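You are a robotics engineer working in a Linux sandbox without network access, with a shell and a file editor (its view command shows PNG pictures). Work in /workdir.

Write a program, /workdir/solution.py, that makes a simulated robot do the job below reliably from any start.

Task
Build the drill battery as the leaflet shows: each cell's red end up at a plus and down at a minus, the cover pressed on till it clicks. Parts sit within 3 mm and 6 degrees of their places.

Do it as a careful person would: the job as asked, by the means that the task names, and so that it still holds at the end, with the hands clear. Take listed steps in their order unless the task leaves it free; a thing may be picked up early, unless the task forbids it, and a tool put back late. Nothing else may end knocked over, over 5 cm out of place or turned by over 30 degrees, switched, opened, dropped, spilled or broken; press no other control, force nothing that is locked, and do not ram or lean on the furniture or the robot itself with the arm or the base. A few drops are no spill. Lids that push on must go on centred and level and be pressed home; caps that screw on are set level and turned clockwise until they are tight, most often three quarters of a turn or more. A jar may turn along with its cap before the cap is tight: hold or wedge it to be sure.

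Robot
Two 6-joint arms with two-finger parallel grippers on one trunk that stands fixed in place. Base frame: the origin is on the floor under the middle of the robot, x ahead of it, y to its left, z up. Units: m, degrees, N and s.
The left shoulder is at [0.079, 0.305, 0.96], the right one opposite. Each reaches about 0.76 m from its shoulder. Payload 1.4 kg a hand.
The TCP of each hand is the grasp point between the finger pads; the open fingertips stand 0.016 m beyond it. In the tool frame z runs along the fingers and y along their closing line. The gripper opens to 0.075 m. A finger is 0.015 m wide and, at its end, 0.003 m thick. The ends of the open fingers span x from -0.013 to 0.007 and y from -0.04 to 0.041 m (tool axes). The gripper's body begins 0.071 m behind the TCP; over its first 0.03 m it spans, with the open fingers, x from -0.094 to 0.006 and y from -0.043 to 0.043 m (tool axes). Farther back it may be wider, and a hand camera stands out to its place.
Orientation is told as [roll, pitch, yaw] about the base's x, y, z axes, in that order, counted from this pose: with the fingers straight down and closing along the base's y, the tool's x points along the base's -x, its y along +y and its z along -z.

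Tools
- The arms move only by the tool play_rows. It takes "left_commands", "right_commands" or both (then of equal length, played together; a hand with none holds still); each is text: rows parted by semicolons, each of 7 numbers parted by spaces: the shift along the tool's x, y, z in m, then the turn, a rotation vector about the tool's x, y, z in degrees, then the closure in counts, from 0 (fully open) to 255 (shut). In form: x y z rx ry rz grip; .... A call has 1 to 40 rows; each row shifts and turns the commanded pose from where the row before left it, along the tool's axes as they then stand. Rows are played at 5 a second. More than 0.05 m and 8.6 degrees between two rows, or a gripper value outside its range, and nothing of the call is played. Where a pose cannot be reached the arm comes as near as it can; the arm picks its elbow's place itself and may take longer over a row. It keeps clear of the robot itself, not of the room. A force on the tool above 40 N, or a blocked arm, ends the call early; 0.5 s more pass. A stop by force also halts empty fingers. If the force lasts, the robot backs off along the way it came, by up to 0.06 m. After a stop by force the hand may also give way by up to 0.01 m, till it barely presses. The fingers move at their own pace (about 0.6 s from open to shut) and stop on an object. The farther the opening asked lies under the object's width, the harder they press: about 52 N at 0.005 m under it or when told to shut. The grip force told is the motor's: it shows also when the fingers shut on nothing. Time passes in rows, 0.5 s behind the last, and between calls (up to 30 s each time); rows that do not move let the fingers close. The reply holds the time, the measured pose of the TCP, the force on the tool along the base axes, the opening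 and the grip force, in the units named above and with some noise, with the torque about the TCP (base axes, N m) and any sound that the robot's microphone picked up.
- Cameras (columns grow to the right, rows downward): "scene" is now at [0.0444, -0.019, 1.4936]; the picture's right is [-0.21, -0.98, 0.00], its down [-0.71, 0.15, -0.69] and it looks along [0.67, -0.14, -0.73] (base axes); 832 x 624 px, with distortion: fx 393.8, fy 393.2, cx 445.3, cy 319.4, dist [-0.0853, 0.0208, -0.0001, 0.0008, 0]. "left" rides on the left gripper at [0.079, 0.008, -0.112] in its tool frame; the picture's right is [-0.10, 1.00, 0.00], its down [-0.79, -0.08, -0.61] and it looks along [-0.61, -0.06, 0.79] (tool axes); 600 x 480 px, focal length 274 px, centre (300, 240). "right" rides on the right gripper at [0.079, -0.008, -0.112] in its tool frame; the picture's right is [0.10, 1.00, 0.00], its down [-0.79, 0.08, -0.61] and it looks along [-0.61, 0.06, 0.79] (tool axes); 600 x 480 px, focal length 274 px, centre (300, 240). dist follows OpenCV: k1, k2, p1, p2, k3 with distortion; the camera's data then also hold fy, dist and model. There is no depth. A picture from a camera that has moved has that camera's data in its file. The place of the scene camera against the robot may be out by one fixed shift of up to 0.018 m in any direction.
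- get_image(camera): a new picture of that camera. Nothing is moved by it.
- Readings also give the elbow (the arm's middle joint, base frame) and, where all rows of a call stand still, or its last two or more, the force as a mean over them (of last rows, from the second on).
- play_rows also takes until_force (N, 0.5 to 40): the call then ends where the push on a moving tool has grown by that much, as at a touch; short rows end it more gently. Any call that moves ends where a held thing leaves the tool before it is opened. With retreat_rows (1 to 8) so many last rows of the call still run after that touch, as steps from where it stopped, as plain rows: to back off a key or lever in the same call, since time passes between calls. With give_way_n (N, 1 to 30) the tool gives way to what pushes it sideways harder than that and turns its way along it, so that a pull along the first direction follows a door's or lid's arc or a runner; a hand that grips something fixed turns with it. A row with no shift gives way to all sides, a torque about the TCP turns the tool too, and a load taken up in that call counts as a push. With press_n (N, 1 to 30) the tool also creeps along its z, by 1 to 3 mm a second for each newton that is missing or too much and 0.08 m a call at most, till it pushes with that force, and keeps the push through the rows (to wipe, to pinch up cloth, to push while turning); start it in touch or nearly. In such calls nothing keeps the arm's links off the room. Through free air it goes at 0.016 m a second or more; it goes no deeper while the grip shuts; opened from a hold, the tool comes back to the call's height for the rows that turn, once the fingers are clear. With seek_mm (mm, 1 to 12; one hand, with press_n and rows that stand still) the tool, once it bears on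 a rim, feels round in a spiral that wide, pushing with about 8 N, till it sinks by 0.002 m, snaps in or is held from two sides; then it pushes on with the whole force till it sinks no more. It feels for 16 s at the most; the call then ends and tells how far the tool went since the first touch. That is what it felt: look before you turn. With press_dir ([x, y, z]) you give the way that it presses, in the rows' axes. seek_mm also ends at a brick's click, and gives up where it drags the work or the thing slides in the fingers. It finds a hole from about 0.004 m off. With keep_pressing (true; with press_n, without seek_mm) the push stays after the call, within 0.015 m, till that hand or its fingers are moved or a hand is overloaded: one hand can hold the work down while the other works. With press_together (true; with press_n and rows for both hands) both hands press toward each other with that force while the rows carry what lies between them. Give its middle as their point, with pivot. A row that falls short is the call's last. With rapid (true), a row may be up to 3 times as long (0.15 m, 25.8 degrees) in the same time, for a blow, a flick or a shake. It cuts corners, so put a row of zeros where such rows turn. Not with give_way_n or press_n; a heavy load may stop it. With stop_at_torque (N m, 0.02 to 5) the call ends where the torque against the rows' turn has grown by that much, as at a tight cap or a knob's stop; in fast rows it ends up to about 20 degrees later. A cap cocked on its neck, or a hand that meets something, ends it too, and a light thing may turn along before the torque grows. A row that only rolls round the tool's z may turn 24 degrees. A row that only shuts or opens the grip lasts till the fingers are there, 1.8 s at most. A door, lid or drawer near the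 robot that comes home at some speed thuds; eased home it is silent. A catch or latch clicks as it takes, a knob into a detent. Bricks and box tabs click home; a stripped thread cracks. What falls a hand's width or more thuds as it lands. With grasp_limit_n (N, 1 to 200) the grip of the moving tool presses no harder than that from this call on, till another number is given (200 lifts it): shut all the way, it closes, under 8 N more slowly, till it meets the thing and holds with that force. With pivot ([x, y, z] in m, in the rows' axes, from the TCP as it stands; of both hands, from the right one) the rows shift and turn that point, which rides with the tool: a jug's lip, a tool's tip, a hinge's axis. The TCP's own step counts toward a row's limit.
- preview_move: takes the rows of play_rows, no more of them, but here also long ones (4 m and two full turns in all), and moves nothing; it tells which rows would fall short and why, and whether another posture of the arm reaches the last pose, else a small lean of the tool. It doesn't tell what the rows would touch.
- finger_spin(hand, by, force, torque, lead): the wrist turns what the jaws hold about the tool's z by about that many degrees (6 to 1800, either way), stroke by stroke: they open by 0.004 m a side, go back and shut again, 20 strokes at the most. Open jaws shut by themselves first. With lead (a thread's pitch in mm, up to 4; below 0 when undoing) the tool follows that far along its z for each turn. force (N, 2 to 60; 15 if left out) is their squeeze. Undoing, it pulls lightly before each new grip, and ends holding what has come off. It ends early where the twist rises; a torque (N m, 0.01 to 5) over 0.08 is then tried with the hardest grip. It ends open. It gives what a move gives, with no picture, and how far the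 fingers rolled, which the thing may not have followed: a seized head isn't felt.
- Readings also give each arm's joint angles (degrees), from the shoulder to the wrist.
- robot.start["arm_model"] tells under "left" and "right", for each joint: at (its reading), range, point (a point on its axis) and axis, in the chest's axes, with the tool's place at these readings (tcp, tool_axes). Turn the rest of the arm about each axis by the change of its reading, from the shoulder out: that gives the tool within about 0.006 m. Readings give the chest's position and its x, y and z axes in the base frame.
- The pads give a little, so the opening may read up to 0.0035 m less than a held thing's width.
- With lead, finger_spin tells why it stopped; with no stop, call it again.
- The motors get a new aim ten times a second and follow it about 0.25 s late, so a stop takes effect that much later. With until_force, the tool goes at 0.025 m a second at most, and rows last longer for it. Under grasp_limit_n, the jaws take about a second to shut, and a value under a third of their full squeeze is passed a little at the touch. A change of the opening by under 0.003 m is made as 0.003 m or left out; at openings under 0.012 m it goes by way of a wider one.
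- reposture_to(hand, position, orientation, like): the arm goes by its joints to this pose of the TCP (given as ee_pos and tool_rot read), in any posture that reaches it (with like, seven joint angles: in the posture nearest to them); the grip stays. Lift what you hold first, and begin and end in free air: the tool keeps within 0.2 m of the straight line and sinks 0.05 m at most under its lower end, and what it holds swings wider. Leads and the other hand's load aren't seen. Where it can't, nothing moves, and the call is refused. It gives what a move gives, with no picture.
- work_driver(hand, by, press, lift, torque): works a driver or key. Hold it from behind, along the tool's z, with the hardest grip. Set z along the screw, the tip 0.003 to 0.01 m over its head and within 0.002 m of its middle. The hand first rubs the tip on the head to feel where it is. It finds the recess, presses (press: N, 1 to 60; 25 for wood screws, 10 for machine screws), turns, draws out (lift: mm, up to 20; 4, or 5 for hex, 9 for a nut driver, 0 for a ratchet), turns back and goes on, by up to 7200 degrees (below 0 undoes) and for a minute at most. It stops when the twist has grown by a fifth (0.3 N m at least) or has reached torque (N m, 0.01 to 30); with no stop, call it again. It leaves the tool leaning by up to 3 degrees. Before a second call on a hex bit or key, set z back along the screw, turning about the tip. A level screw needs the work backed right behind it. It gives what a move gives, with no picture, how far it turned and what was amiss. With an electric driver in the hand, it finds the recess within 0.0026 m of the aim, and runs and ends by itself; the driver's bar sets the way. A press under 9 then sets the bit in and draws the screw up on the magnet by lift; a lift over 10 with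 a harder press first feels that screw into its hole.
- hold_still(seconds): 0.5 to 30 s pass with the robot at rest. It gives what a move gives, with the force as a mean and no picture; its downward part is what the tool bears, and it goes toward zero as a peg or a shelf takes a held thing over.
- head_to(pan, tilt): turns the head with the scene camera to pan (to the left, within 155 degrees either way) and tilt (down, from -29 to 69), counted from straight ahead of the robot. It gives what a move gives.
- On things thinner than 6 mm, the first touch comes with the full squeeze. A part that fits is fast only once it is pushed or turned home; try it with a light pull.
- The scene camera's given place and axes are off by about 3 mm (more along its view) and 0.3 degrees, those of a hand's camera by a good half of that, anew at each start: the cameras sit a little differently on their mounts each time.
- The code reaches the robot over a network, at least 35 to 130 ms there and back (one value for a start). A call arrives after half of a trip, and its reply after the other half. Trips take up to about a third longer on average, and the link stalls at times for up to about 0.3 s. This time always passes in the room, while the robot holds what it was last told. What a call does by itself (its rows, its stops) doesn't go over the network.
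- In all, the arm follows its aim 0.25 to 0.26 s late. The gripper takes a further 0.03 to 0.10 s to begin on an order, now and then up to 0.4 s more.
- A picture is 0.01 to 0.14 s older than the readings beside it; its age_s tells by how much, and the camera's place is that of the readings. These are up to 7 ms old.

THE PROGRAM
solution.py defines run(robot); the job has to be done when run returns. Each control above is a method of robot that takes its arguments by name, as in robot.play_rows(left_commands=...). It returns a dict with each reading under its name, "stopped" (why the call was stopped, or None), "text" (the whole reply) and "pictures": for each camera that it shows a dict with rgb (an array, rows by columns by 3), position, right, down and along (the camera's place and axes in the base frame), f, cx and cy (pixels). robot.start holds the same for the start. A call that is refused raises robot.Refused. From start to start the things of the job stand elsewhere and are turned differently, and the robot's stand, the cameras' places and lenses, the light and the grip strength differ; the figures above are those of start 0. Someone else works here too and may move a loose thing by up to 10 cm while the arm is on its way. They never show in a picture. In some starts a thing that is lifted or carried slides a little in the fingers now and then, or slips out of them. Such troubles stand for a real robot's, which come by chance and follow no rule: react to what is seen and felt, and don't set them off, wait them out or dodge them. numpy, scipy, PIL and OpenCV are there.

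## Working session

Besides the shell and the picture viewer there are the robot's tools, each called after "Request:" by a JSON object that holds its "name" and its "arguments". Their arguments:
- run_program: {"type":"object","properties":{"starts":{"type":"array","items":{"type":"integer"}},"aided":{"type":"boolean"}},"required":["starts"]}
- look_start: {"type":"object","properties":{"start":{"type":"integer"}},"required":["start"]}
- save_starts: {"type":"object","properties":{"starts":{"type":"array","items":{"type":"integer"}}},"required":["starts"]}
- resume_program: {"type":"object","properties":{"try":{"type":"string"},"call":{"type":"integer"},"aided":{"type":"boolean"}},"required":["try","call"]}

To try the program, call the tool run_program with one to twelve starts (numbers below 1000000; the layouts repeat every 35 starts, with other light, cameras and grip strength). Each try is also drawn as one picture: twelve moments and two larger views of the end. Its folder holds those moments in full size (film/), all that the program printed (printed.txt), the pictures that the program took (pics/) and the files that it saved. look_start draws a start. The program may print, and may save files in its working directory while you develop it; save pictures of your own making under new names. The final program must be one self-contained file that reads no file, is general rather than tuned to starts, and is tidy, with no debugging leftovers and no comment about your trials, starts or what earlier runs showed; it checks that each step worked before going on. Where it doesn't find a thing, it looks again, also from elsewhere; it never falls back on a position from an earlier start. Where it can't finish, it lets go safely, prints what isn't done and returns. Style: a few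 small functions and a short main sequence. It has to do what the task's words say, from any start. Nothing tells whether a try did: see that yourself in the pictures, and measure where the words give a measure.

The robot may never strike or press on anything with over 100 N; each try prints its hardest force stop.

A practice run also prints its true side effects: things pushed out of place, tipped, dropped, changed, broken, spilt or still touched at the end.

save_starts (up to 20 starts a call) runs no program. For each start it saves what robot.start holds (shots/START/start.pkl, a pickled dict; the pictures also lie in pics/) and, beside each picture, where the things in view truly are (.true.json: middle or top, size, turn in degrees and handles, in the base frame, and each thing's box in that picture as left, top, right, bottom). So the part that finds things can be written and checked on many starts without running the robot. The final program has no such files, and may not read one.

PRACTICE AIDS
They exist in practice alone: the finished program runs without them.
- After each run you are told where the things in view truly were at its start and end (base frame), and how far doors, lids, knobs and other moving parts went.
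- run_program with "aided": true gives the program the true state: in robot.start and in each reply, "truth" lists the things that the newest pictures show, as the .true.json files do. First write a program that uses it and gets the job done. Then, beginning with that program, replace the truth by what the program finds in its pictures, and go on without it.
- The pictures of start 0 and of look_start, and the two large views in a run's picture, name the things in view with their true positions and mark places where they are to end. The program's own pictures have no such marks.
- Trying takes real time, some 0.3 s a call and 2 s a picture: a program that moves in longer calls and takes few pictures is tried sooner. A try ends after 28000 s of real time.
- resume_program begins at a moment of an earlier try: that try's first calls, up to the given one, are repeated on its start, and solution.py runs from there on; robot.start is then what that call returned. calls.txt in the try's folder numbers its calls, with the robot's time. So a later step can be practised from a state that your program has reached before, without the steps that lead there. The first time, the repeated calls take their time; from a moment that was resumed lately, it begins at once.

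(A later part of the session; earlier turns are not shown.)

```bash
cd /workdir && sed -n 1,520p solution.py
```

```text
"""Builds the drill battery: two rows of cells, the link board, then the cover.

Poses are 4 x 4 matrices in metres; angles are in degrees; the parts' sizes are in millimetres.
"""
from collections import Counter, namedtuple
from contextlib import suppress
from copy import copy
from itertools import cycle, islice, product

import cv2
import numpy as np
from numpy.linalg import inv, norm
from scipy.optimize import least_squares
from scipy.spatial.transform import Rotation


class Setback(Exception):
    """A step did not work out."""


# ---------------------------------------------------------------- geometry

def shift(x=0.0, y=0.0, z=0.0):
    T = np.tile(np.eye(4), np.broadcast(x, y, z).shape + (1, 1))
    T[..., 0, 3], T[..., 1, 3], T[..., 2, 3] = x, y, z
    return T


def turn(axis, degrees):
    i, j = {"x": (1, 2), "y": (2, 0), "z": (0, 1)}[axis]
    angle = np.radians(degrees)
    T = np.tile(np.eye(4), np.shape(angle) + (1, 1))
    T[..., i, i] = T[..., j, j] = np.cos(angle)
    T[..., j, i], T[..., i, j] = np.sin(angle), -np.sin(angle)
    return T


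def poses_at(xs, ys, yaws):
    x, y, yaw = np.array(list(product(xs, ys, yaws))).T
    return shift(x, y) @ turn("z", yaw)


def pose(position, rotation):
    T = shift(*position)
    T[:3, :3] = rotation.as_matrix()
    return T


def twist(T):
    """A pose as six numbers: shift, then rotation vector in radians."""
    return np.concatenate([T[..., :3, 3], Rotation.from_matrix(T[..., :3, :3]).as_rotvec()], -1)


def untwist(six):
    return pose(six[:3], Rotation.from_rotvec(six[3:]))


def carry(T, points):
    return np.asarray(points) @ np.swapaxes(T[..., :3, :3], -1, -2) + T[..., None, :3, 3]


def unit(v):
    return v / (norm(v, axis=-1, keepdims=True) + 1e-12)


def yaw_of(T):
    return np.degrees(np.arctan2(T[1, 0], T[0, 0]))


def lean_of(T):
    return np.degrees(np.arccos(np.clip(T[2, 2], -1, 1)))


def upright(T):
    return lean_of(T) < 8


def level(T, z):
    return shift(T[0, 3], T[1, 3], z) @ turn("z", yaw_of(T))


def apart(A, B):
    return norm(A[:2, 3] - B[:2, 3])


# ---------------------------------------------------------------- kinematics

DOWN = turn("y", 180)
WRIST_TO_TCP = shift(0.044, 0, 0.1663)
LENS = np.array([0.079, 0, -0.1125])
LOWEST = np.array([-140, -80, 27, -84, 8, -113.0])
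HIGHEST = np.array([100, 112, 168, 84, 172, 113.0])


def forward(sign, q):
    """The tool's pose for joint angles q of the left (sign 1) or right (sign -1) arm."""
    q = np.moveaxis(q, -1, 0)
    return (shift(0.06, 0.3 * sign, 0.96) @ turn("z", -sign * q[0]) @ shift(0.02) @ turn("y", q[1])
            @ shift(z=0.264) @ turn("y", q[2] - 90) @ shift(0.245, 0, 0.06) @ turn("y", q[3] - 90)
            @ shift(z=-0.074) @ turn("x", sign * (q[4] - 90)) @ turn("z", sign * q[5]) @ DOWN @ WRIST_TO_TCP)


def inverse(sign, T):
    """Joint angles for tool poses; a pose beyond reach gets a stretched elbow."""
    x, y, z = np.moveaxis((T @ inv(WRIST_TO_TCP))[..., :3, 3] - [0.06, 0.3 * sign, 0.96], -1, 0)
    swing = np.degrees(np.arctan2(y, x))
    M = turn("z", -swing) @ T @ DOWN
    pitch = np.arctan2(M[..., 0, 2], M[..., 2, 2])
    out, up = np.hypot(x, y) - 0.02 + 0.074 * np.sin(pitch), z + 0.074 * np.cos(pitch)
    upper, fore = 0.264, np.hypot(0.245, 0.06)
    bend = np.arccos(np.clip((out ** 2 + up ** 2 - upper ** 2 - fore ** 2) / (2 * upper * fore), -1, 1))
    shoulder = np.arctan2(out, up) - np.arctan2(fore * np.sin(bend), upper + fore * np.cos(bend))
    elbow = bend + np.arctan2(0.06, 0.245)
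    side = np.pi / 2 - sign * np.arcsin(np.clip(M[..., 1, 2], -1, 1))
    roll = sign * np.arctan2(M[..., 1, 0], M[..., 1, 1])
    angles = [np.radians(-sign * swing), shoulder, elbow, pitch + np.pi - shoulder - elbow, side, roll]
    return np.degrees(np.stack(angles, -1))


# ---------------------------------------------------------------- shapes

Solid = namedtuple("Solid", "round frame half colour")

BLACK, PIT, GREY, SILVER = (36, 36, 40), (12, 12, 14), (65, 66, 70), (190, 190, 198)
WHITE, RED, GREEN, ORANGE = (190, 190, 195), (165, 35, 30), (22, 90, 38), (180, 80, 35)
BEIGE, SLATE, WOOD, UNKNOWN = (200, 198, 180), (85, 88, 110), (102, 85, 70), (0, 0, 0)


def box(x, y, z, colour=UNKNOWN):
    low, high = np.array([x, y, z]).T / 1000
    return Solid(False, shift(*(low + high) / 2), np.abs(high - low) / 2, colour)


def rod(x, y, z, width, colour=UNKNOWN, lying=0):
    frame = shift(*np.array([x, y, np.mean(z)]) / 1000) @ turn("x", lying)
    return Solid(True, frame, np.array([width, width, z[1] - z[0]]) / 2000, colour)


def placed(shape, T):
    return [solid._replace(frame=T @ solid.frame) for solid in shape]


def corners(shape):
    signs = np.array(list(product((1, -1), repeat=3)))
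    return np.vstack([carry(solid.frame, signs * solid.half) for solid in shape])


def lattice(solid):
    """Points all over a solid's box, 25 mm apart at most."""
    return carry(solid.frame, list(product(*[np.linspace(-h, h, int(h / 0.0125) + 2) for h in solid.half])))


def distance(points, solid):
    """How far each point lies outside the solid."""
    local = np.abs((points - solid.frame[:3, 3]) @ solid.frame[:3, :3])
    if solid.round:
        local[..., 0], local[..., 1] = np.hypot(local[..., 0], local[..., 1]), -1
    over = local - solid.half
    return norm(over.clip(0), axis=-1) + over.max(-1).clip(None, 0)


BENCH, BLOCK_HEIGHT = 0.74, 0.016
CELL_LENGTH, FLOOR, LEDGE = 0.043, 0.004, 0.0226
CENTRE = shift(z=CELL_LENGTH / 2)
FLIP = CENTRE @ turn("x", 180) @ inv(CENTRE)
LYING = shift(z=0.0112) @ turn("y", 90) @ inv(CENTRE)

Pocket = namedtuple("Pocket", "x y plus")
ROWS = [[Pocket(25 * k, 12.4 * side, (k % 2 == 0) == (side < 0)) for k in range(-2, 3)] for side in (1, -1)]


def case_shape():
    """The red post stands at -x, the white one at +x."""
    shape = [box((-61.9, 61.9), (-24.7, 24.7), (0, 3.7), PIT), box((-61.9, 61.9), (-0.6, 0.6), (0, 28.8), PIT),
             rod(-68, 0, (29.8, 54.5), 8, RED), rod(68, 0, (29.8, 54.5), 5, (250, 250, 250))]
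    shape += [box((x - 0.6, x + 0.6), (-24.7, 24.7), (0, 28.8), PIT) for x in (-37.5, -12.5, 12.5, 37.5)]
    for s in (1, -1):
        shape += [box((-77, 77), (s * 24.7, s * 30), (0, 22.6), BLACK),
                  box((s * 61.9, s * 77), (-30, 30), (0, 22.6), BLACK),
                  box((-74.2, 74.2), (s * 24.7, s * 27), (22.6, 29.8), BLACK),
                  box((s * 61.9, s * 74.2), (-27, 27), (22.6, 29.8), BLACK),
                  box((-61.9, 61.9), (s * 24.69, s * 24.7), (0, 29.79), PIT),
                  box((s * 61.89, s * 61.9), (-24.7, 24.7), (0, 29.79), PIT)]
    for x, y, plus in ROWS[0] + ROWS[1]:
        shape += [rod(x, 30.4 * np.sign(y), (13.4, 13.5), 14, RED if plus else WHITE, lying=90),
                  rod(x, y, (3.75, 3.85), 18, (110, 20, 20) if plus else GREY)]
    return shape


def cell_shape():
    return [rod(0, 0, (0, 0.1), 19.6, SILVER), rod(0, 0, (1.4, 34.8), 22.4, GREEN),
            rod(0, 0, (34.8, 41.4), 22.7, RED), rod(0, 0, (41.4, 41.5), 22.4, GREEN),
            rod(0, 0, (42.8, 42.9), 19.7, (215, 70, 62)), rod(0, 0, (42.9, 43), 8, SILVER)]


def board_shape():
    shape = [box((-73.5, 73.5), (-24.8, 24.8), (0, 2), ORANGE), box((-35.6, -14.4), (-7.6, 7.6), (2, 48.7), BLACK),
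             rod(-68, 0, (2, 2.1), 9.2, (70, 58, 45)), rod(68, 0, (2, 2.1), 6.2, (70, 58, 45))]
    shape += [box((x - 4, x + 4), (-17, 17), (2, 2.1), WHITE) for x in (-50, 0, 25, 50)]
    return shape + [box((-31, -19), (s * 7.6, s * 8.1), (32.6, 46.6), (200, 130, 30)) for s in (1, -1)]


def cover_shape():
    return [box((-77, 77), (-30, 30), (0, 37), BEIGE), box((-41, -9), (-13, 13), (37, 59.8), BEIGE),
            box((-37.2, -12.8), (-9.1, 9.1), (59.8, 59.9), (70, 68, 55)), box((4, 64), (-17, 17), (37, 37.1), SLATE)]


def block_shape():
    holes = [rod(x, y, (16, 16.1), 25, (50, 38, 30)) for x, y in ((-27, -55), (-27, 0), (-27, 55), (27, 0), (27, 55))]
    return [box((-55, 55), (-80, 80), (0, 16), (100, 76, 58))] + holes


def leaflet_shape():
    """The leaning sheet with its drawings; the origin lies in the middle of its front foot."""
    drawings = [(170, 217, 106, 195), (162, 227, 6, 96), (167, 223, -93, -4), (157, 230, -192, -104),
                (22, 97, 105, 195), (27, 120, -45, 93), (41, 97, -195, -57)]
    sheet = [box((0, 302), (-210, 210), (-2, 0), (170, 160, 150))]
    return placed(sheet + [box(d[:2], d[2:], (0, 1), GREY) for d in drawings], turn("y", -60))


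Kind = namedtuple("Kind", "name shape hull")
PLUS_CELL = Kind("cell with its red end up", cell_shape(), [rod(0, 0, (0, 43), 22)])
MINUS_CELL = Kind("cell with its red end down", placed(cell_shape(), FLIP), PLUS_CELL.hull)
CASE = Kind("case", case_shape(),
            [box((-77, 77), (-30, 30), (0, 30)), rod(-68, 0, (0, 56), 8), rod(68, 0, (0, 56), 5)])
BOARD = Kind("link board", board_shape(),
             [box((-73.5, 73.5), (-25, 25), (0, 2)), box((-35.6, -14.4), (-7.7, 7.7), (2, 50))])
COVER = Kind("cover", cover_shape(),
             [box((-77, 77), (-30, 30), (0, 37)), box((-41, -9), (-13, 13), (37, 60))])
MAT = Kind("mat",
           [box((-75, 75), (-130, 130), (0, 3), (70, 95, 120)), box((-100, 100), (-150, 150), (-1, 0), WOOD)], [])
BLOCK = Kind("cell block", block_shape(), [box((-55, 55), (-80, 80), (0, 14))])
LEAFLET = Kind("leaflet", leaflet_shape(), placed([box((25, 305), (-215, 215), (-90, 5))], turn("y", -60)))
CELLS = (PLUS_CELL, MINUS_CELL)
SOCKET = rod(0, 0, (0, 13), 23.5)
PLATFORM = box((-300, 155), (-450, 450), (700, 900))

FINGER = np.array([(7, 0, 16), (7, 3, 16), (-8, 0, 16), (-8, 3, 16), (8, 0, -60), (8, 22, -52), (4, 26, -70),
                   (-68, 0, -70), (-68, 8, -70), (-68, 0, -36), (-68, 8, -36)]) / 1000


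def fingers(width):
    """The corners of both fingers in the tool's frame."""
    return [(FINGER + [0, width / 2, 0]) * [1, side, 1] for side in (1, -1)]


PALM = np.array(list(product((-0.094, 0.012), (-0.055, 0.055), (-0.062, -0.1))))


# ---------------------------------------------------------------- fitting shapes to pictures

Edges = namedtuple("Edges", "points tangents change")
Fit = namedtuple("Fit", "pose score")
GAMMA = 2.2


def ranked(fits):
    return sorted(fits, key=lambda fit: -fit.score)


def camera_pose(picture):
    return pose(picture["position"], Rotation.from_matrix(np.c_[picture["right"], picture["down"], picture["along"]]))


class View:
    """An undistorted picture, its camera's pose, and a mask of the pixels that show the room."""

    def __init__(self, picture):
        self.pose = camera_pose(picture)
        self.focal = np.array([picture["f"], picture.get("fy", picture["f"])])
        self.centre = np.array([picture["cx"], picture["cy"]]) - 0.5
        lens = np.vstack([np.c_[np.diag(self.focal), self.centre], [0, 0, 1]])
        rgb = np.ascontiguousarray(picture["rgb"])
        self.rgb = cv2.undistort(rgb, lens, np.array(picture.get("dist", np.zeros(5)))).astype(np.float32)
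        self.free = np.pad(np.ones(np.array(rgb.shape[:2]) - 8, np.uint8), 4)

    def pixels(self, points):
        return points[..., :2] / np.maximum(points[..., 2:], 1e-3) * self.focal + self.centre

    def rays(self, uv):
        return unit(np.concatenate([(uv - self.centre) / self.focal, np.ones_like(uv[..., :1])], -1))

    def without(self, T, clouds):
        """The same view, with the hull of each cloud of points (at pose T in the base frame) masked out."""
        view = copy(self)
        view.free = self.free.copy()
        for points in clouds:
            hull = cv2.convexHull(np.rint(self.pixels(carry(inv(self.pose) @ T, points))).astype(np.int32))
            cv2.fillConvexPoly(view.free, hull, 0)
            cv2.polylines(view.free, [hull], True, 0, 5)
        return view

    def on_level(self, uv, z):
        """The point at height z that shows at a pixel."""
        ray = self.pose[:3, :3] @ self.rays(np.asarray(uv, float))
        return self.pose[:3, 3] + ray * (z - self.pose[2, 3]) / min(ray[2], -0.01)


def lookup(image, uv):
    u, v = np.moveaxis(np.rint(uv).astype(int), -1, 0)
    return image[v.clip(0, image.shape[0] - 1), u.clip(0, image.shape[1] - 1)]


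def cast(solids, rays):
    """Distance to, and shaded colour of, the first solid on each ray from the origin."""
    depth, colour = np.full(len(rays), np.inf), np.tile(np.array(WOOD, float), (len(rays), 1))
    for solid in solids:
        eye, way = inv(solid.frame)[:3, 3], rays @ solid.frame[:3, :3] + 1e-12
        a, b = (-solid.half - eye) / way, (solid.half - eye) / way
        near, far = np.minimum(a, b), np.maximum(a, b)
        if solid.round:
            flat = (way[:, :2] ** 2).sum(1)
            middle = -way[:, :2] @ eye[:2] / flat
            square = middle ** 2 - (eye[:2] @ eye[:2] - solid.half[0] ** 2) / flat
            chord = np.sqrt(np.abs(square)) * np.sign(square)
            near[:, :2], far[:, :2] = (middle - chord)[:, None], (middle + chord)[:, None]
        t = near.max(1)
        hit = (t < far.min(1)) & (t > 0) & (t < depth)
        depth[hit] = t[hit]
        colour[hit] = np.outer(np.where((near[hit, 2] == t[hit]) | solid.round, 1, 0.6), solid.colour)
    return depth, colour


def outline(solid, eye, gap):
    """Points along a solid's edges as seen from eye, and the edges' directions there."""
    def line(a, b):
        count = int(norm(b - a) / gap + 0.37)
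        return a + np.outer((np.arange(count) + 0.5) / max(count, 1), b - a), np.tile(unit(b - a), (count, 1))

    half, thick = solid.half, solid.half[2] > 2e-4
    if solid.round:
        angles = np.linspace(0, 2 * np.pi, int(2 * np.pi * half[0] / gap) + 2, endpoint=False)
        ring = np.c_[np.cos(angles), np.sin(angles), 0 * angles]
        parts = [(half * (ring + [0, 0, end]), np.cross([0, 0, 1], ring)) for end in ((1, -1) if thick else (0,))]
        x, y, _ = carry(inv(solid.frame), [eye])[0]
        for a in np.arctan2(y, x) + np.array([1, -1]) * np.arccos(half[0] / max(np.hypot(x, y), half[0])):
            parts.append(line(half * [np.cos(a), np.sin(a), -1], half * [np.cos(a), np.sin(a), 1]))
    else:
        ends = [(np.roll([-1, u, v], k), np.roll([1, u, v], k)) for k, u, v in product(range(3), (1, -1), (1, -1))]
        parts = [line(half * a, half * b) for a, b in ends if thick or a[2] > 0]
    points, tangents = (np.vstack(column) for column in zip(*parts))
    return carry(solid.frame, points), tangents @ solid.frame[:3, :3].T


def project(view, T, points, tangents):
    """The pixels of edge points, and the edges' normals in the picture."""
    uv = view.pixels(carry(T, points))
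    along = unit(view.pixels(carry(T, points + 1e-4 * tangents)) - uv)
    return uv, np.c_[-along[:, 1], along[:, 0]]


def visible_edges(view, shape, T, others, gap):
    """The shape's edge points that show at pose T (camera frame), with the change of colour across each."""
    points, tangents = (np.vstack(column) for column in zip(*[outline(s, inv(T)[:3, 3], gap) for s in shape]))
    uv, normal = project(view, T, points, tangents)
    seen, solids = carry(T, points), placed(shape, T) + list(others)
    i = np.flatnonzero((lookup(view.free, uv) > 0) & (seen[:, 2] > 0.02))
    i = i[cast(solids, unit(seen[i]))[0] > norm(seen[i], axis=1) - 4e-4]
    across = uv[i] + np.array([-1.8, -0.3, 0.3, 1.8])[:, None, None] * normal[i]
    colour = cast(solids, view.rays(across).reshape(-1, 3))[1].reshape(4, -1, 3)
    steps = np.diff(np.log(colour + 20), axis=0)
    keep = (np.abs(steps[::2]).max((0, 2)) < 0.5) & (colour.min((0, 2)) > 0) & (norm(steps[1], axis=1) > 0.4)
    change = steps[1][keep]
    hue = change - change.mean(1, keepdims=True)
    return Edges(points[i[keep]], tangents[i[keep]], np.where(norm(hue, axis=1, keepdims=True) > 0.5, hue, change))


def find_edges(view, edges, T, reach):
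    """For each edge point, where along its normal the picture's edge lies, and how plain it is."""
    uv, normal = project(view, T, edges.points, edges.tangents)
    steps = np.arange(-reach - 2, reach + 2.01, 0.5)
    grid, along = uv[:, None] + steps[:, None] * normal[:, None], (normal[:, ::-1] * [1, -1])[:, None]
    rgb = np.mean([cv2.remap(view.rgb, np.float32(grid + k * along), None, cv2.INTER_CUBIC)
                   for k in (-1.2, 0, 1.2)], 0).clip(0)
    profile = np.einsum("nsc,nc->ns", np.log(rgb + 20), unit(edges.change))
    rise, rows = profile[:, 6:-2] - profile[:, 2:-6], np.arange(len(uv))
    best = np.argmax(np.minimum(rise, 0.6) * (1 - 0.5 * (steps[4:-4] / reach) ** 2) + 0.05 * rise, 1)
    light = 1000 * (rgb / 255) ** GAMMA
    light -= light.mean(2, keepdims=True) * (np.abs(edges.change.sum(1)) < 1e-6)[:, None, None]
    for _ in range(3):
        window = light[rows[:, None], best[:, None] + np.arange(9)]
        gain = np.einsum("nsc,nc->ns", np.diff(window, axis=1), unit(window[:, 7] - window[:, 1]))
        gain = np.maximum(gain - 0.25 * gain.max(1, keepdims=True), 0) + 1e-6
        exact = best + gain @ (np.arange(8) - 3.5) / gain.sum(1)
        best = np.rint(exact).astype(int).clip(0, rise.shape[1] - 1)
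    plain = (rise[rows, best] / np.clip(0.5 * norm(edges.change, axis=1), 0.3, 0.5)).clip(0, 1)
    return uv + (exact / 2 - reach)[:, None] * normal, normal, plain


def refine(view, shape, T, prior, slack, others=(), gap=0.002, reaches=(6, 4, 3, 2, 2)):
    """Pulls pose T (camera frame) onto the picture's edges; the score is the share of edges found."""
    stiffness = 1 / np.array(slack) ** 2
    for k, reach in enumerate(reaches):
        if k % 2 == 0:
            edges = visible_edges(view, shape, T, others, gap)
        if len(edges.points) < 40:
            return Fit(T, 0.0)
        goal, normal, plain = find_edges(view, edges, T, reach)
        for scale in (reach / 2, reach / 3, reach / 5):
            trials = np.array([T] + [T @ untwist(1e-5 * step) for step in np.eye(6)])
            misses = ((goal - view.pixels(carry(trials, edges.points))) * normal).sum(-1)
            slopes, weight = (misses[0] - misses[1:]) / 1e-5, plain ** 2 / (1 + (misses[0] / scale) ** 2) ** 2
            pull = slopes @ (weight * misses[0]) + stiffness * twist(inv(T) @ prior)
            T = T @ untwist(np.linalg.solve(slopes * weight @ slopes.T + np.diag(stiffness), pull))
    return Fit(T, float(np.mean(plain * np.exp(-(misses[0] / 0.9) ** 2))))


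def tones(rgb):
    """Logarithmic colours, in which hue counts for more than brightness."""
    logs = cv2.GaussianBlur(np.log((np.float32(rgb) + 20) / 100), (0, 0), 0.7)
    return logs - 0.5 * logs.mean(2, keepdims=True)


def correlation(picture, free, drawing, drawn):
    """How like a drawing is to each part of a picture, where the masks free and drawn are both set."""
    def total(a, b):
        return cv2.matchTemplate(np.float32(a), np.float32(b), cv2.TM_CCORR)

    a, b, count = picture * free[..., None], drawing * drawn[..., None], total(free, drawn) + 1e-3
    sums = np.array([[total(a[..., c], drawn), total(free, b[..., c])] for c in range(3)]) / np.sqrt(count.clip(1))
    squares = np.array([total((a * a).sum(2), drawn), total(free, (b * b).sum(2))]) - (sums ** 2).sum(0)
    common = total(a, b) - sums.prod(1).sum(0)
    return common * np.sqrt(count.clip(0) / (drawn.sum() + 1) / squares.clip(0.01).prod(0))


def match(view, shape, guesses, span, step):
    """Draws the shape at each guess (camera frame) and slides that over the picture by up to span pixels."""
    reach, points, fits = int(span / step) + 1, corners(shape), []
    rgb, free = (cv2.resize(image, None, fx=1 / step, fy=1 / step, interpolation=cv2.INTER_AREA)
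                 for image in (view.rgb, view.free))
    picture, free = np.pad(tones(rgb), [[reach] * 2, [reach] * 2, [0, 0]]), np.pad(free, reach)
    for T in guesses:
        uv = view.pixels(carry(T, points)) / step
        (left, top), (right, bottom) = np.clip([uv.min(0) - 2, uv.max(0) + 3], 0, rgb.shape[1::-1]).astype(int)
        if min(right - left, bottom - top) < 5:
            continue
        grid = (np.dstack(np.meshgrid(np.arange(left, right), np.arange(top, bottom))) + 0.5) * step - 0.5
        depth, colour = cast(placed(shape, T), view.rays(grid.reshape(-1, 2)))
        colour[colour.max(1) == 0] = WOOD
        drawn = cv2.dilate(np.uint8(depth < np.inf).reshape(grid.shape[:2]), np.ones((5, 5)))
        window = np.s_[top:bottom + 2 * reach, left:right + 2 * reach]
        scores = correlation(picture[window], free[window], tones(colour.reshape(*drawn.shape, 3)), drawn)
        _, score, _, where = cv2.minMaxLoc(scores)
        old, new = view.rays(grid.mean((0, 1)) + np.array([[reach, reach], where]) * step - reach * step)
        fits.append(Fit(untwist(np.r_[0, 0, 0, np.cross(old, new)]) @ T, score))
    if not fits:
        raise Setback("a part is out of sight")
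    return ranked(fits)


def likeness(view, shape, T, points):
    """How well the shape at T (camera frame) explains the picture round the given points of it."""
    uv = view.pixels(carry(T, points))
    grid = np.dstack(np.meshgrid(*[np.arange(low, high) for low, high in zip(uv.min(0), uv.max(0))]))
    drawing = cast(placed(shape, T), view.rays(grid.reshape(-1, 2)))[1].reshape(*grid.shape[:2], 3)
    free = lookup(view.free, grid)
    return correlation(tones(lookup(view.rgb, grid)), free, tones(drawing), free)[0, 0]


# ---------------------------------------------------------------- an arm

SHOULDER = np.array([0, 1.0, 0, 0, 0, 0])
DRAG = np.array([0.58, 1.1, 1.1, 1.33, 1.1, 0.93])
BACKLASH = np.array([0.16, 0.08, 0.03, 0.05, 0.11, 0.08])
LEAST_STEP = np.array([0.2, 0.55, 0.45, 0.15, 0.12, 0.12])
SCATTER = np.array([0.13, 0.3, 0.3, 0.17, 0.13, 0.13])
STIFFNESS = np.radians([80, 80, 80, 10, 10, 10])
ERROR_SPREAD = np.r_[0.7, 1, 1, 4, 3, 3, [0.015] * 3, [0.002] * 3]
PARKED = np.array([-50, -5, 103, 72, 90, 0.0])
WIDEST = 0.075


def drag(q):
    """How far each joint trails its aim; the shoulder's friction grows with its load."""
    return DRAG + 0.9 * np.sin(np.radians(q[1])) * SHOULDER


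class Arm:
    """Moves one arm despite its joints' friction, and learns how far its readings are off.

    q holds the joint angles, way the sense in which each joint last moved, and aim the angles last commanded;
    bias is the part of their difference that friction does not explain.
    errors holds six joint offsets, a shift of the arm's base and a shift of its camera.
    load is the thing in the fingers, and held its pose in the tool's frame.
    shunned lists postures that led to setbacks, and wariness is what it costs to take one of them again.
    """

    def __init__(self, robot, side):
        self.robot, self.side, self.sign = robot, side, 1 if side == "left" else -1
        self.way, self.bias, self.closure = np.zeros(6), np.array([0, -0.3, -0.25, -0.1, 0, 0]), 0
        self.load, self.held, self.heard, self.shunned, self.wariness = None, None, "", [], 0
        self.read(robot.start)
        self.aim = self.q.copy()
        self.mount = inv(forward(self.sign, self.q)) @ camera_pose(robot.start["pictures"][side])
        self.mount[:3, 3] = LENS + [0, 0.0077 * self.sign, 0]
        self.errors, self.sightings, self.centrings = np.zeros(12), [], []

    def read(self, reply):
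        turned = Rotation.from_euler("xyz", reply[self.side + "_tool_rot"], degrees=True)
        self.q = inverse(self.sign, pose(reply[self.side + "_ee_pos"], turned) @ DOWN) - self.way * BACKLASH
        self.width = reply[self.side + "_width"]
        self.heard += reply["text"]

    def tool(self, q=None):
        return shift(*self.errors[6:9]) @ forward(self.sign, (self.q if q is None else q) + self.errors[:6])

    def eye(self):
        return shift(*self.errors[9:]) @ self.mount

    def joints(self, T):
        return inverse(self.sign, shift(*-self.errors[6:9]) @ T) - self.errors[:6]

    def cargo(self):
        """Points all over each solid of the load, in the tool's frame."""
        return [lattice(solid) for solid in self.load.hull(self.held)] if self.load else []

    def look(self):
        view = View(self.robot.get_image(camera=self.side)["pictures"][self.side])
        view.pose = self.tool() @ self.eye()
        return view
```

View /workdir/runs/041_start402/film.png

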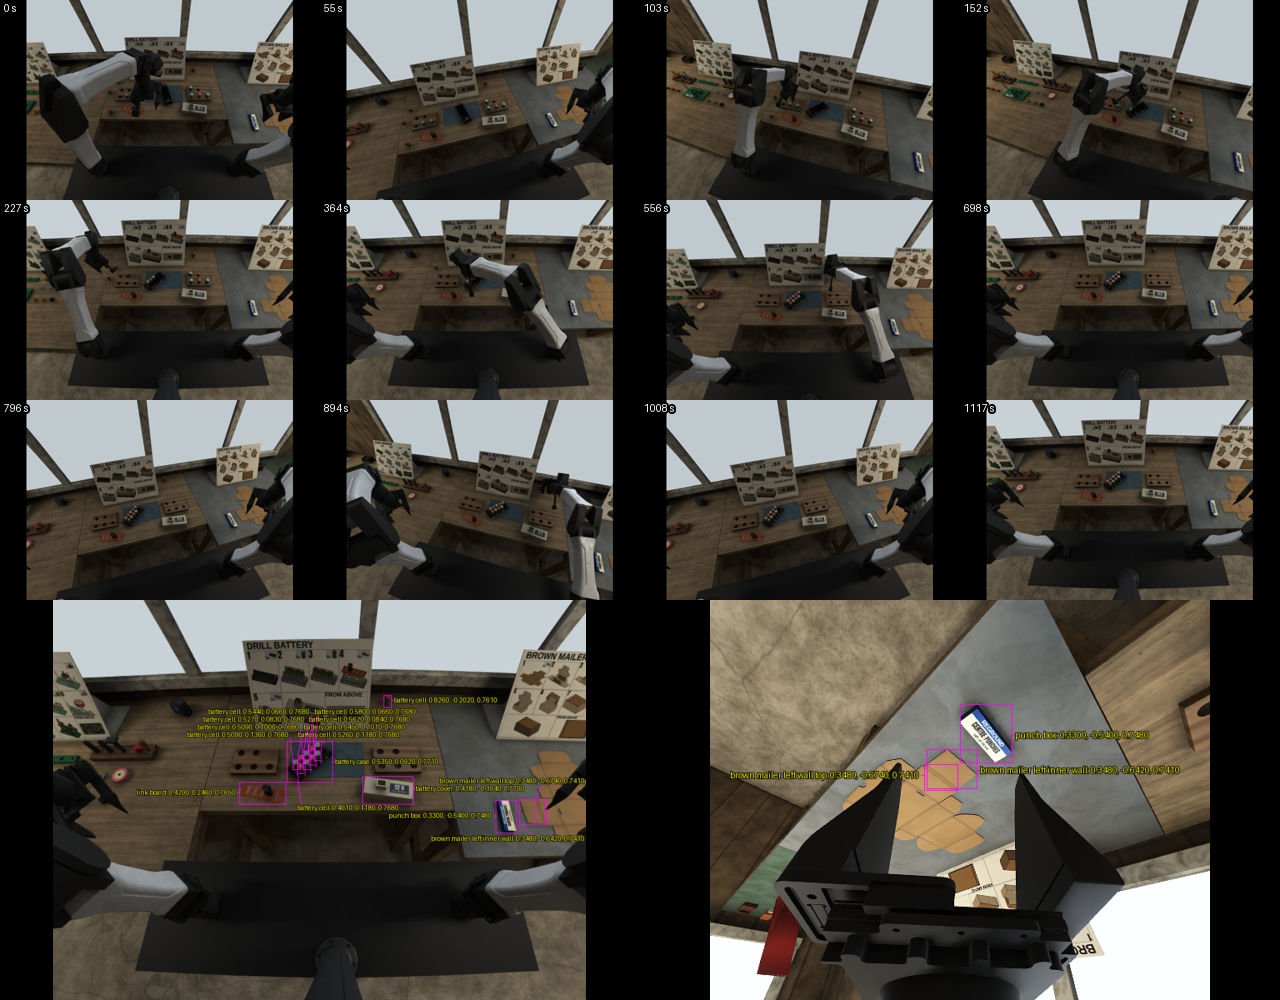

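```bash
cd /workdir && sed -n 520,980p solution.py
```

```text
        return view

    def calibrate(self):
        """Fits the errors to where things were seen, and to held things lying midway between the fingers."""
        def misfit(errors):
            self.errors = errors
            seen = twist(inv(known) @ self.tool(q) @ self.eye() @ found) / spread
            aside = [(self.eye() @ point)[1] / 3e-4 for point in self.centrings]
            return np.r_[np.arcsinh(seen.ravel()), aside, errors / ERROR_SPREAD]

        q, found, known, spread = (np.array(column) for column in zip(*self.sightings))
        self.errors = least_squares(misfit, self.errors, x_scale=ERROR_SPREAD).x

    def play(self, aims):
        """Commands the joint angles row by row, halving rows that are too long."""
        route = np.array([self.aim, *aims])
        while True:
            poses = forward(self.sign, route)
            steps = twist(inv(poses[:-1]) @ poses[1:]) * np.repeat([1, 180 / np.pi], 3)
            long = np.flatnonzero((norm(steps[:, :3], axis=1) > 0.045) | (norm(steps[:, 3:], axis=1) > 8))
            if not len(long):
                break
            route = np.insert(route, long + 1, (route[long] + route[long + 1]) / 2, axis=0)
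        for first in range(0, len(steps), 40):
            stopped = self.send(steps[first:first + 40], route[min(first + 40, len(steps))])
            if stopped:
                raise Setback("the %s arm %s" % (self.side, stopped))

    def send(self, steps, aim, **options):
        """Plays rows that end at the aim; returns why they were stopped, if they were."""
        rows = [" ".join("%.6f" % value for value in step) + " %d" % self.closure for step in steps]
        reply = self.robot.play_rows(**{self.side + "_commands": ";".join(rows)}, **options)
        self.read(reply)
        self.aim = self.q.copy() if reply["stopped"] else aim
        return reply["stopped"]

    def anchor(self):
        """Commands the present pose outright, since a stop of either arm or a seek shifts what is commanded."""
        q = self.q.clip(LOWEST, HIGHEST)
        T = forward(self.sign, q) @ inv(DOWN)
        angles = Rotation.from_matrix(T[:3, :3]).as_euler("xyz", degrees=True)
        self.read(self.robot.reposture_to(hand=self.side, position=T[:3, 3].tolist(), orientation=angles.tolist(),
                                          like=np.insert(q, 2, 0).tolist()))
        self.aim = q

    def follow(self, path, kick=0.0, free=True):
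        """Moves along joint angles, leading each joint by its drag; a move through free air teaches the bias."""
        start, aims = self.q, []
        moving = np.abs(path - start).max(0) > 0.1
        for before, after in zip([start, *path], path):
            self.way = np.where(moving & (after != before), np.sign(after - before), self.way)
            lead = self.way * drag(after)
            aims.append(self.bias + np.where(moving, after + lead, start + 0.3 * lead))
        self.play([aims[0] + kick * moving * self.way * drag(start), *aims[1:], aims[-1]])
        slid = self.way * (self.q - [start, *path][-min(len(path) + 1, 5)]) > 0.4
        self.bias += 0.2 * free * slid * (path[-1] - self.q).clip(-0.5, 0.5)

    def glide(self, goal, pace=0.012, free=True):
        """Moves the tool straight to the goal, by pace metres a row at most."""
        here = self.tool()
        step = twist(inv(here) @ goal)
        count = int(max(norm(step[:3]), 0.2 * norm(step[3:])) / pace) + 1
        line = np.array([here @ untwist(step * k / count) for k in range(1, count + 1)])
        self.follow(self.joints(line).clip(LOWEST - 2, HIGHEST + 2), free=free)

    def rise(self, height, pace=0.012):
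        self.glide(shift(z=height) @ self.tool(), pace, free=False)

    def arc(self):
        """For each metre that the shoulder alone raises the load: how the load moves, and how the joints turn."""
        step = twist(inv(self.tool() @ self.held) @ self.tool(self.q + 0.1 * SHOULDER) @ self.held)
        return step / step[2], 0.1 * SHOULDER / step[2]

    def dip(self, depth):
        """Lowers the load by the shoulder alone, which keeps it to a known arc."""
        self.follow(self.q - np.outer([0.6, 1], depth * self.arc()[1]), free=False)

    def settle(self, goal, held, weights, tolerance):
        """Nudges as few joints as will do, till the held frame lies near the goal; returns how many nudges it took."""
        kick = np.array([0.2, 0.1, 0.1, 0.2, 0.2, 0.2])
        for nudges in range(7):
            misses = twist(inv(goal) @ self.tool(self.q + np.eye(7, 6, -1) * 0.1) @ held) @ weights.T
            if norm(misses[0]) < tolerance * (1 + nudges / 8):
                break
            slopes, choices = (misses[1:] - misses[0]).T / 0.1, []
            for used in map(np.array, list(product((0, 1), repeat=6))[1:]):
                lever = slopes * used
                step = -np.linalg.solve(lever.T @ lever + np.eye(6) * 1e-8, lever.T @ misses[0])
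                step = np.sign(step) * np.abs(step).clip(LEAST_STEP, 3) * used
                choices.append((norm(misses[0] + slopes @ step) ** 2 + norm(SCATTER * lever) ** 2, step))
            start, step = self.q, min(choices, key=lambda choice: choice[0])[1]
            self.follow(np.array([start + step]), kick, free=False)
            kick += 0.12 * ((self.q - start) * step < 0.3 * step ** 2)
        return nudges

    def push(self, point, force):
        """Bears down on a point fixed to the tool by offsetting the soft joints' aims, and eases off again."""
        heights = (self.tool(self.q + np.eye(7, 6, -1) * 0.1) @ [*point, 1])[:, 2]
        offset = force * (heights[0] - heights[1:]) / np.radians(0.1) / STIFFNESS
        self.way, rest = np.sign(offset), self.q + self.bias
        aim = rest + offset + np.clip(offset, -drag(self.q), drag(self.q))
        self.play([*np.linspace(self.aim, aim, 6)[1:], aim, aim, *np.linspace(aim, rest, 4)])

    def feel(self):
        """Bears down lightly on the load and feels round till it sinks in."""
        if not self.send(np.zeros((2, 6)), self.aim, press_n=8, seek_mm=4, press_dir=(-self.tool()[2, :3]).tolist()):
            self.anchor()

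    def parked(self):
        return np.abs(self.q - PARKED).max() < 8

    def set_opening(self, opening):
        self.closure = int(round(255 * (1 - min(opening, WIDEST) / WIDEST)))

    def next_width(self):
        """How far apart the fingers will be during the next move."""
        return self.width if self.load else WIDEST * (1 - self.closure / 255)

    def grip(self, opening):
        self.set_opening(opening)
        self.play([self.q + self.bias + 0.3 * self.way * drag(self.q)] * 2)


# ---------------------------------------------------------------- finding things

ATTITUDES = (CENTRE @ turn("z", 137.5 * np.arange(100))
             @ turn("y", np.degrees(np.arccos(np.linspace(0.99, -0.99, 100)))) @ inv(CENTRE))
PLUMB, TUMBLED = (0.02, 0.02, 0.02, 0.005, 0.005, 0.001), (0.02, 0.02, 0.02, 0.3, 0.3, 0.001)


class Thing:
    """Something on the bench, with the parts fitted to it.

    charted is its pose as the head saw it, for as long as it has not been touched.
    """

    def __init__(self, kind, where=None, charted=None):
        self.kind, self.pose, self.charted, self.parts = kind, where, charted, []

    def hull(self, T):
        return placed(self.kind.hull + [solid for kind, seat in self.parts for solid in placed(kind.hull, seat)], T)

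    def shape(self):
        return self.kind.shape + [solid for kind, seat in self.parts for solid in placed(kind.shape, seat)]

    def middle(self):
        return (self.pose @ CENTRE)[:3, 3]

    def turn_to(self, kind):
        """A cell of one kind is one of the other kind that stands on its head."""
        if kind is not self.kind:
            self.kind, self.pose = kind, self.pose @ FLIP


def grounded(view, T, z):
    """Slides a pose in the camera's frame along its ray to height z, and sets it level."""
    return shift(*view.on_level(view.pixels(T[:3, 3]), z)) @ turn("z", yaw_of(view.pose @ T))


def spot(view, shape, z, places, yaws, span, step):
    """Finds one thing that stands at height z, within span pixels of one of the places."""
    def search(poses, span, step):
        return match(view, shape, inv(view.pose) @ np.array(poses), span, step)

    rough = search([shift(x, y, z) @ turn("z", yaw) for x, y in places for yaw in yaws], span, step)
    closer = [grounded(view, fit.pose, z) @ turn("z", yaw) for fit in rough[:5] for yaw in (-6, -3, 0, 3, 6)]
    if np.ptp(yaws) > 180:
        closer += [T @ turn("z", 180) for T in closer]
    best = search(closer, 3 * step, step // 2)[0]
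    return Fit(grounded(view, best.pose, z), best.score)


def colour_balance(view):
    """How red and how green each pixel is, against the picture's usual colour."""
    logs = cv2.GaussianBlur(np.log(view.rgb + 20), (0, 0), 0.8)
    red, green, blue = np.moveaxis(logs - np.median(logs[view.free > 0], axis=0), 2, 0)
    return red - np.maximum(green, blue), green - np.maximum(red, blue)


def green_blots(view, least_area):
    _, _, stats, middles = cv2.connectedComponentsWithStats(np.uint8(colour_balance(view)[1] > 0.16) * view.free)
    return middles[1:][stats[1:, cv2.CC_STAT_AREA] > least_area]


def spot_cells(view, mat):
    """Takes each green blot near the mat for a standing cell, and tells by its top which way up it is."""
    redness, cells = cv2.dilate(colour_balance(view)[0], np.ones((5, 5))), []
    for uv in green_blots(view, 20):
        x, y, _ = view.on_level(uv, BENCH + 0.026)
        if abs(x - mat.pose[0, 3]) > 0.35 or abs(y - mat.pose[1, 3]) > 0.55:
            continue
        top = view.pixels(carry(inv(view.pose), [(x, y, BENCH + 0.046)]))[0]
        kind, z = PLUS_CELL if lookup(redness, top) > 0.12 else MINUS_CELL, BENCH + 0.002
        fit = match(view, kind.shape + [SOCKET], [inv(view.pose) @ shift(x, y, z)], 4, 1)[0]
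        where = shift(*grounded(view, fit.pose, z)[:3, 3])
        cells.append(Thing(kind, where, where))
    return cells


def chart(view, parts):
    """Finds the given parts in the head's picture; returns those found, the leaflet, the mat and the loose cells."""
    places = product(np.arange(0.45, 0.8, 0.06), (-0.14, 0, 0.14))
    leaflet = Thing(LEAFLET, spot(view, LEAFLET.shape, BENCH, places, [0], 60, 4).pose)
    view = view.without(leaflet.pose @ turn("y", -60), [list(product((0.025, 0.31), (-0.2, 0.2), [0]))])
    x, y, _ = leaflet.pose[:3, 3]
    places, found = [(x - 0.17, y + side) for side in (-0.3, 0, 0.3)], []
    for part in parts:
        fit = spot(view, part.shape(), BENCH + 0.003 * (part.kind is CASE), places, range(0, 360, 15), 100, 2)
        if fit.score > 0.6:
            part.pose = part.charted = fit.pose
            found.append(part)
        if part.kind is CASE and part.pose is not None:
            view = view.without(part.pose, [corners([solid]) for solid in part.hull(np.eye(4))])
    mat = Thing(MAT, spot(view, MAT.shape, BENCH, [(x - 0.125, y)], [0], 50, 2).pose)
    x, y, _ = mat.pose[:3, 3]
    blocks = [Thing(BLOCK, spot(view, BLOCK.shape, BENCH, [(x, y + side)], (-15, 0, 15), 40, 2).pose)
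              for side in (-0.26, 0.26)]
    return found + [leaflet, mat] + blocks + spot_cells(view, mat)


def fit_part(view, shape, prior, rough, sway):
    """The best fit from the prior pose or from the rough one; the part may have tilted by about sway radians."""
    offset = (rough - prior)[:3, 3]
    starts = [prior, rough, shift(*offset) @ prior] if norm(offset) > 0.002 else [rough]
    return ranked(refine(view, shape, T, prior, (0.02, 0.02, 0.02, sway, sway, 0.1)) for T in starts)[0]


def track_part(view, part):
    """Fits a larger part that was seen a moment ago; most of it may be hidden."""
    shape, prior = part.shape(), inv(view.pose) @ part.pose
    return fit_part(view, shape, prior, match(view, shape, [prior], 15, 3)[0].pose, 0.002)


def find_part(view, part, span):
    """Fits a larger part within span pixels of its last pose, or else farther off."""
    base = level(part.pose, part.pose[2, 3])
    shape, prior = part.shape(), inv(view.pose) @ base
    rough = match(view, shape, prior @ turn("z", np.arange(-6, 7, 3)), span, 3)[0]
    if rough.score < 0.62:
        places = [base[:2, 3] + offset for offset in product((-0.025, 0, 0.025), repeat=2)]
        wide = spot(view, shape, base[2, 3], places, yaw_of(base) + np.arange(-20, 21, 10), 50, 6)
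        wide = match(view, shape, [inv(view.pose) @ wide.pose], 8, 3)[0]
        if wide.score > rough.score + 0.05:
            rough, prior = wide, wide.pose
    fit = fit_part(view, shape, prior, rough.pose, 0.1)
    return Fit(fit.pose, fit.score * (rough.score > 0.45))


def fit_cell(view, shape, prior, span, slack, others):
    starts = [prior, match(view, shape, [prior], span, 2)[0].pose]
    return ranked(refine(view, shape, T, prior, slack, others, 0.001) for T in starts)[0]


def find_cell(view, cell, span, others):
    """Fits a loose cell as it was thought to stand or lie; or any other way, if that explains the picture much better.

    A fit that coincides with a cell among the others does not count.
    """
    def distinct(fits):
        return [fit for fit in fits if all(distance((fit.pose @ CENTRE)[:3, 3], s) > 0 for s in others if s.round)]

    shape, prior = cell.kind.shape, inv(view.pose) @ cell.pose
    socket, slack = ([SOCKET], PLUMB) if upright(cell.pose) else ([], TUMBLED)
    free = Fit(prior, 0.0)
    expected = ranked([free] + distinct([fit_cell(view, shape + socket, prior, span, slack, others)]))[0]
    if expected.score > 0.55:
        return expected
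    for reach in (span + 16, 12):
        starts = distinct(match(view, shape, free.pose @ ATTITUDES, reach, 2))[:5]
        fits = [refine(view, shape, T, T, TUMBLED, others, 0.001, (6, 6, 4, 3, 2, 2)) for T, _ in starts]
        free = ranked([free] + distinct(fits))[0]
    if free.score < max(expected.score + 0.1, 0.45):
        return expected
    return Fit(free.pose @ turn("z", -yaw_of(inv(prior) @ free.pose)), free.score)


def find_held_cell(view, cell, prior, give, others):
    """Fits a cell between the fingers. Its distance shows faintly, and may change by give.

    Unless the others hide its foot, it is also tried swung about the pads.
    """
    shape, pads, foot = cell.kind.shape, shift(z=0.038), carry(prior, corners([rod(0, 0, (0, 1), 16)]))
    expected = fit_cell(view, shape, prior, 20, (give, 0.01, 0.01, 0.01, 0.01, 0.001), others)
    if (cast(others, unit(foot))[0] < norm(foot, axis=1)).any():
        return expected
    swung = ranked(fit_cell(view, placed(shape, inv(pads)), T, 8, (give, 0.002, 0.01, 0.01, 0.1, 0.001), others)
                   for T in prior @ pads @ turn("y", np.array([-20, -6, 6, 20])))[0]
    return Fit(swung.pose @ inv(pads), swung.score) if swung.score > max(expected.score + 0.08, 0.35) else expected


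def steadied(view, T):
    """A standing cell's pose, slid along the line of sight some way towards the height at which it would stand.

    Its size in the picture tells its distance only roughly.
    """
    ray, over = (T @ CENTRE - view.pose)[:3, 3], T[2, 3] - BENCH - 0.002
    return shift(*-0.4 * over * ray / ray[2]) @ T if abs(over) < 0.012 else T


def plumbed(T):
    """A cell's pose, set plumb about its upper end if it nearly is so."""
    if T[2, 2] < 0:
        return plumbed(T @ FLIP) @ FLIP
    top = T @ shift(z=0.038)
    return level(top, top[2, 3] - 0.038) if upright(T) else T


# ---------------------------------------------------------------- planning grips and ways

Grip = namedtuple("Grip", "grasps costs width opening")
Plan = namedtuple("Plan", "cost arm grip grasp start goal")
NO_PLAN = Plan(np.inf, None, None, None, None, None)

TILTS = np.r_[-45:55:5, 55:66:2.5]
SPINS = np.arange(0, 360, 15)
LIFT = 0.06
ABOVE = (0, LIFT)
TIPS = shift(z=-0.008)
POSTS = ((-68, 0.008), (68, 0.005))
HIDING = ((5 - TILTS).clip(0) / 12) ** 2  # at such tilts a wide part hides the case from the hand's camera


def grip_at(x, z, heading, width, opening, surcharge=0):
    """Tool poses in a part's frame, from above at every tilt, with the fingers' ends on a point of the part."""
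    grasps = shift(x / 1000, 0, z / 1000) @ turn("z", heading) @ turn("y", -TILTS) @ DOWN @ TIPS
    return Grip(grasps, ((TILTS - 10) / 35) ** 2 + surcharge, width, opening)


GRIPS = {
    CASE.name: [grip_at(0, 19, heading, 0.060, 0.075) for heading in (0, 180)]
    + [grip_at(x, 45, heading, width, 0.032, 0.7) for x, width in POSTS for heading in SPINS[::2]],
    BOARD.name: [grip_at(-25, 36, heading, 0.021, 0.044, HIDING) for heading in (90, 270)],
    COVER.name: [grip_at(-25, 52, heading, 0.032, 0.054, HIDING) for heading in (90, 270)],
}
SIDEWAYS = np.where(np.abs(TILTS - 15) <= 30, 1, np.inf)  # at other tilts the hand would foul the part's far end
TURNING_GRIPS = {
    BOARD.name: [grip_at(-25, 36, heading, 0.016, 0.04, SIDEWAYS) for heading in (0, 180)],
    COVER.name: [grip_at(-25, 52, heading, 0.026, 0.05, SIDEWAYS) for heading in (0, 180)],
}


def cell_grip(grasps, cost, width, opening):
    """A grip on a cell; it costs more where the hand's camera would see the cell end on."""
    end_on = norm(carry(grasps, [LENS])[:, 0, :2], axis=1) < 0.02
    return Grip(grasps, cost + 5 * end_on, width, opening)


STANDING_CELL_GRIPS = [cell_grip(*grip_at(0, 38, 0, 0.022, 0.046))]
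FALLEN_CELL_GRIPS = STANDING_CELL_GRIPS + [
    cell_grip(CENTRE @ turn("y", np.arange(0, 360, 10)) @ TIPS, 1, 0.022, 0.046),
    cell_grip(CENTRE @ turn("x", np.array([90, -90])) @ TIPS, 1, CELL_LENGTH, 0.064)]
CRAMPED_CELL_GRIPS = [
    cell_grip(shift(0, aside, z) @ turn("y", np.arange(0, 360, 15)) @ shift(z=-0.011), cost, 0.022, 0.031)
    for aside, cost in ((0, 6), (-0.006, 8), (0.006, 8)) for z in np.linspace(0.006, 0.037, 5)
] + [cell_grip(CENTRE @ turn("x", np.array([90, -90])) @ shift(aside, 0, -0.014), 6, CELL_LENGTH, 0.056)
     for aside in (-0.007, 0.007)]


def hand_balls(width):
    """Centres (tool frame) and radii of balls that stand for the hand."""
    fingers_ = [a + share * (b - a) for f in fingers(width) for a, b in f[[(0, 4), (1, 5), (2, 9), (3, 10)], :]
                for share in (0, 0.12, 0.3, 0.6, 1)]
    body = list(product((-0.094, -0.042, 0.01), (-0.046 - width / 2, -0.03, 0.03, 0.046 + width / 2), [-0.071]))
    bulk = [LENS, (0.04, 0, -0.125), (-0.044, 0, -0.13), (-0.044, 0, -0.19)]
    return np.vstack([fingers_, body, bulk]), np.r_[np.zeros(len(fingers_) + len(body)), 0.018, 0.02, 0.05, 0.05]


def clearance(tools, width, solids, load=()):
    """The least gap between the hand (with the load's points) and the solids or the bench, for each tool pose.

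    Low down, where a cell block may stand, the gap to the bench counts for less; fingertips may just brush it.
    The gap to a large solid, whose ends are less certain, counts half.
    """
    centres, radii = hand_balls(width)
    points = carry(tools, np.vstack([centres, *load]))
    radii = np.pad(radii, (0, points.shape[-2] - len(radii)))
    gaps = points[..., 2] - radii - BENCH
    gaps = np.maximum(gaps - BLOCK_HEIGHT, 0.25 * gaps + 0.0015 * (radii == 0))
    for solid in solids:
        near, weight = distance(tools[..., :3, 3], solid) < 0.2, 0.5 if solid.half.max() > 0.2 else 1
        gaps[near] = np.minimum(gaps[near], weight * (distance(points[near], solid) - radii))
    return gaps.min(-1)


def strain(arm, tools, slack):
    """How near tool poses bring the joints to their limits; infinite beyond them."""
    q = arm.joints(tools)
    room = np.minimum(q - LOWEST, HIGHEST - q) + slack
    twisted = 0.4 * ((q[..., 4] - 90) / 90) ** 2 + 0.2 * (q[..., 5] / 110) ** 2
    stretched = ((55 - q[..., 2]).clip(0) / 22) ** 2
    shunned = sum(arm.wariness * np.exp(-(norm(q - posture, axis=-1) / 25) ** 2) for posture in arm.shunned)
    return np.where(room.min(-1) > 0, np.exp(-room / 8).sum(-1) + twisted + stretched + shunned, np.inf)


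def backed(tools, away, up):
    """Tool poses raised by up, and moved level by away in the sense in which the hand's camera looks.

    They rise at right angles to the fingers' closing line.
    """
    ahead, closing = unit(tools[..., :3, :3] @ -LENS * [1, 1, 0]), tools[..., :3, 1]
    step = away * ahead + up * unit([0, 0, 1] - closing[..., 2:] * closing)
    return shift(*np.moveaxis(step, -1, 0)) @ tools


def stance_cost(arm, tools, lookout, width, solids, slack=0):
    """The cost of coming down to each tool pose from the lookout; slack forgives so many degrees and millimetres."""
    cost = np.maximum(strain(arm, tools, slack), strain(arm, backed(tools, *lookout), slack))
    cost += (tools[..., 2, 1] / 0.45) ** 2
    able = np.isfinite(cost)
    if solids and able.any():
        gap = np.min([clearance(backed(tools[able], *at), width, solids) for at in ((0, 0), (0, 0.02), lookout)], 0)
        gap += slack / 1000
        cost[able] += np.where(gap > 0.001, 3 * np.exp(-gap / 0.005), np.inf)
    return cost


def spun(kind, poses):
    """The poses, and for a cell also each of them turned about its own axis."""
    return (np.reshape(poses, (-1, 1, 4, 4)) @ turn("z", SPINS if kind in CELLS else np.zeros(1))).reshape(-1, 4, 4)


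def grips_for(kind, start, goal):
    """The grips that suit a move. Turning grips only serve to stand a part on the bench again."""
    if kind in CELLS:
        return (STANDING_CELL_GRIPS if upright(start) and upright(goal) else FALLEN_CELL_GRIPS) + CRAMPED_CELL_GRIPS
    return GRIPS[kind.name] + TURNING_GRIPS.get(kind.name, []) * int(goal[2, 3] < BENCH + 0.008)


def plan_transfers(arms, kind, start, goals, lookout, solids):
    """For each goal, the cheapest arm and grip that take a part there from start."""
    starts, ends, plans = spun(kind, start), spun(kind, goals), [NO_PLAN] * len(goals)
    for grip, arm in product(grips_for(kind, start, goals[0]), arms):
        if kind.name not in TURNING_GRIPS and grip.costs.min() > costs(plans).min():
            continue
        taking = stance_cost(arm, starts[:, None] @ grip.grasps, ABOVE, grip.opening, solids) + grip.costs
        able = np.isfinite(taking.min(0))
        if not able.any():
            continue
        taking, grasps = taking[:, able], grip.grasps[able]
        total = stance_cost(arm, ends[:, None] @ grasps, lookout, grip.width + 0.01, solids) + taking.min(0)
        for n, table in enumerate(np.split(total, len(goals))):
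            spin, k = np.unravel_index(table.argmin(), table.shape)
            if table[spin, k] < plans[n].cost:
                first, last = starts[taking[:, k].argmin()], ends[n * len(starts) + spin]
                plans[n] = Plan(table[spin, k], arm, grip, grasps[k], first, last)
    return plans


def costs(plans):
    return np.array([plan.cost for plan in plans])


def seating_costs(arms, kind, goals, lookout, solids):
    """For each goal, the cost of bringing a larger part there in the grip that suits best."""
    return np.min([stance_cost(arm, goals[:, None] @ grip.grasps, lookout, grip.width + 0.01, solids) + grip.costs
                   for arm, grip in product(arms, GRIPS[kind.name])], (0, 2))


def plan_relay(arms, thing, goal, lookout, stands, solids):
    """The first leg of a part's best way to the goal.
```

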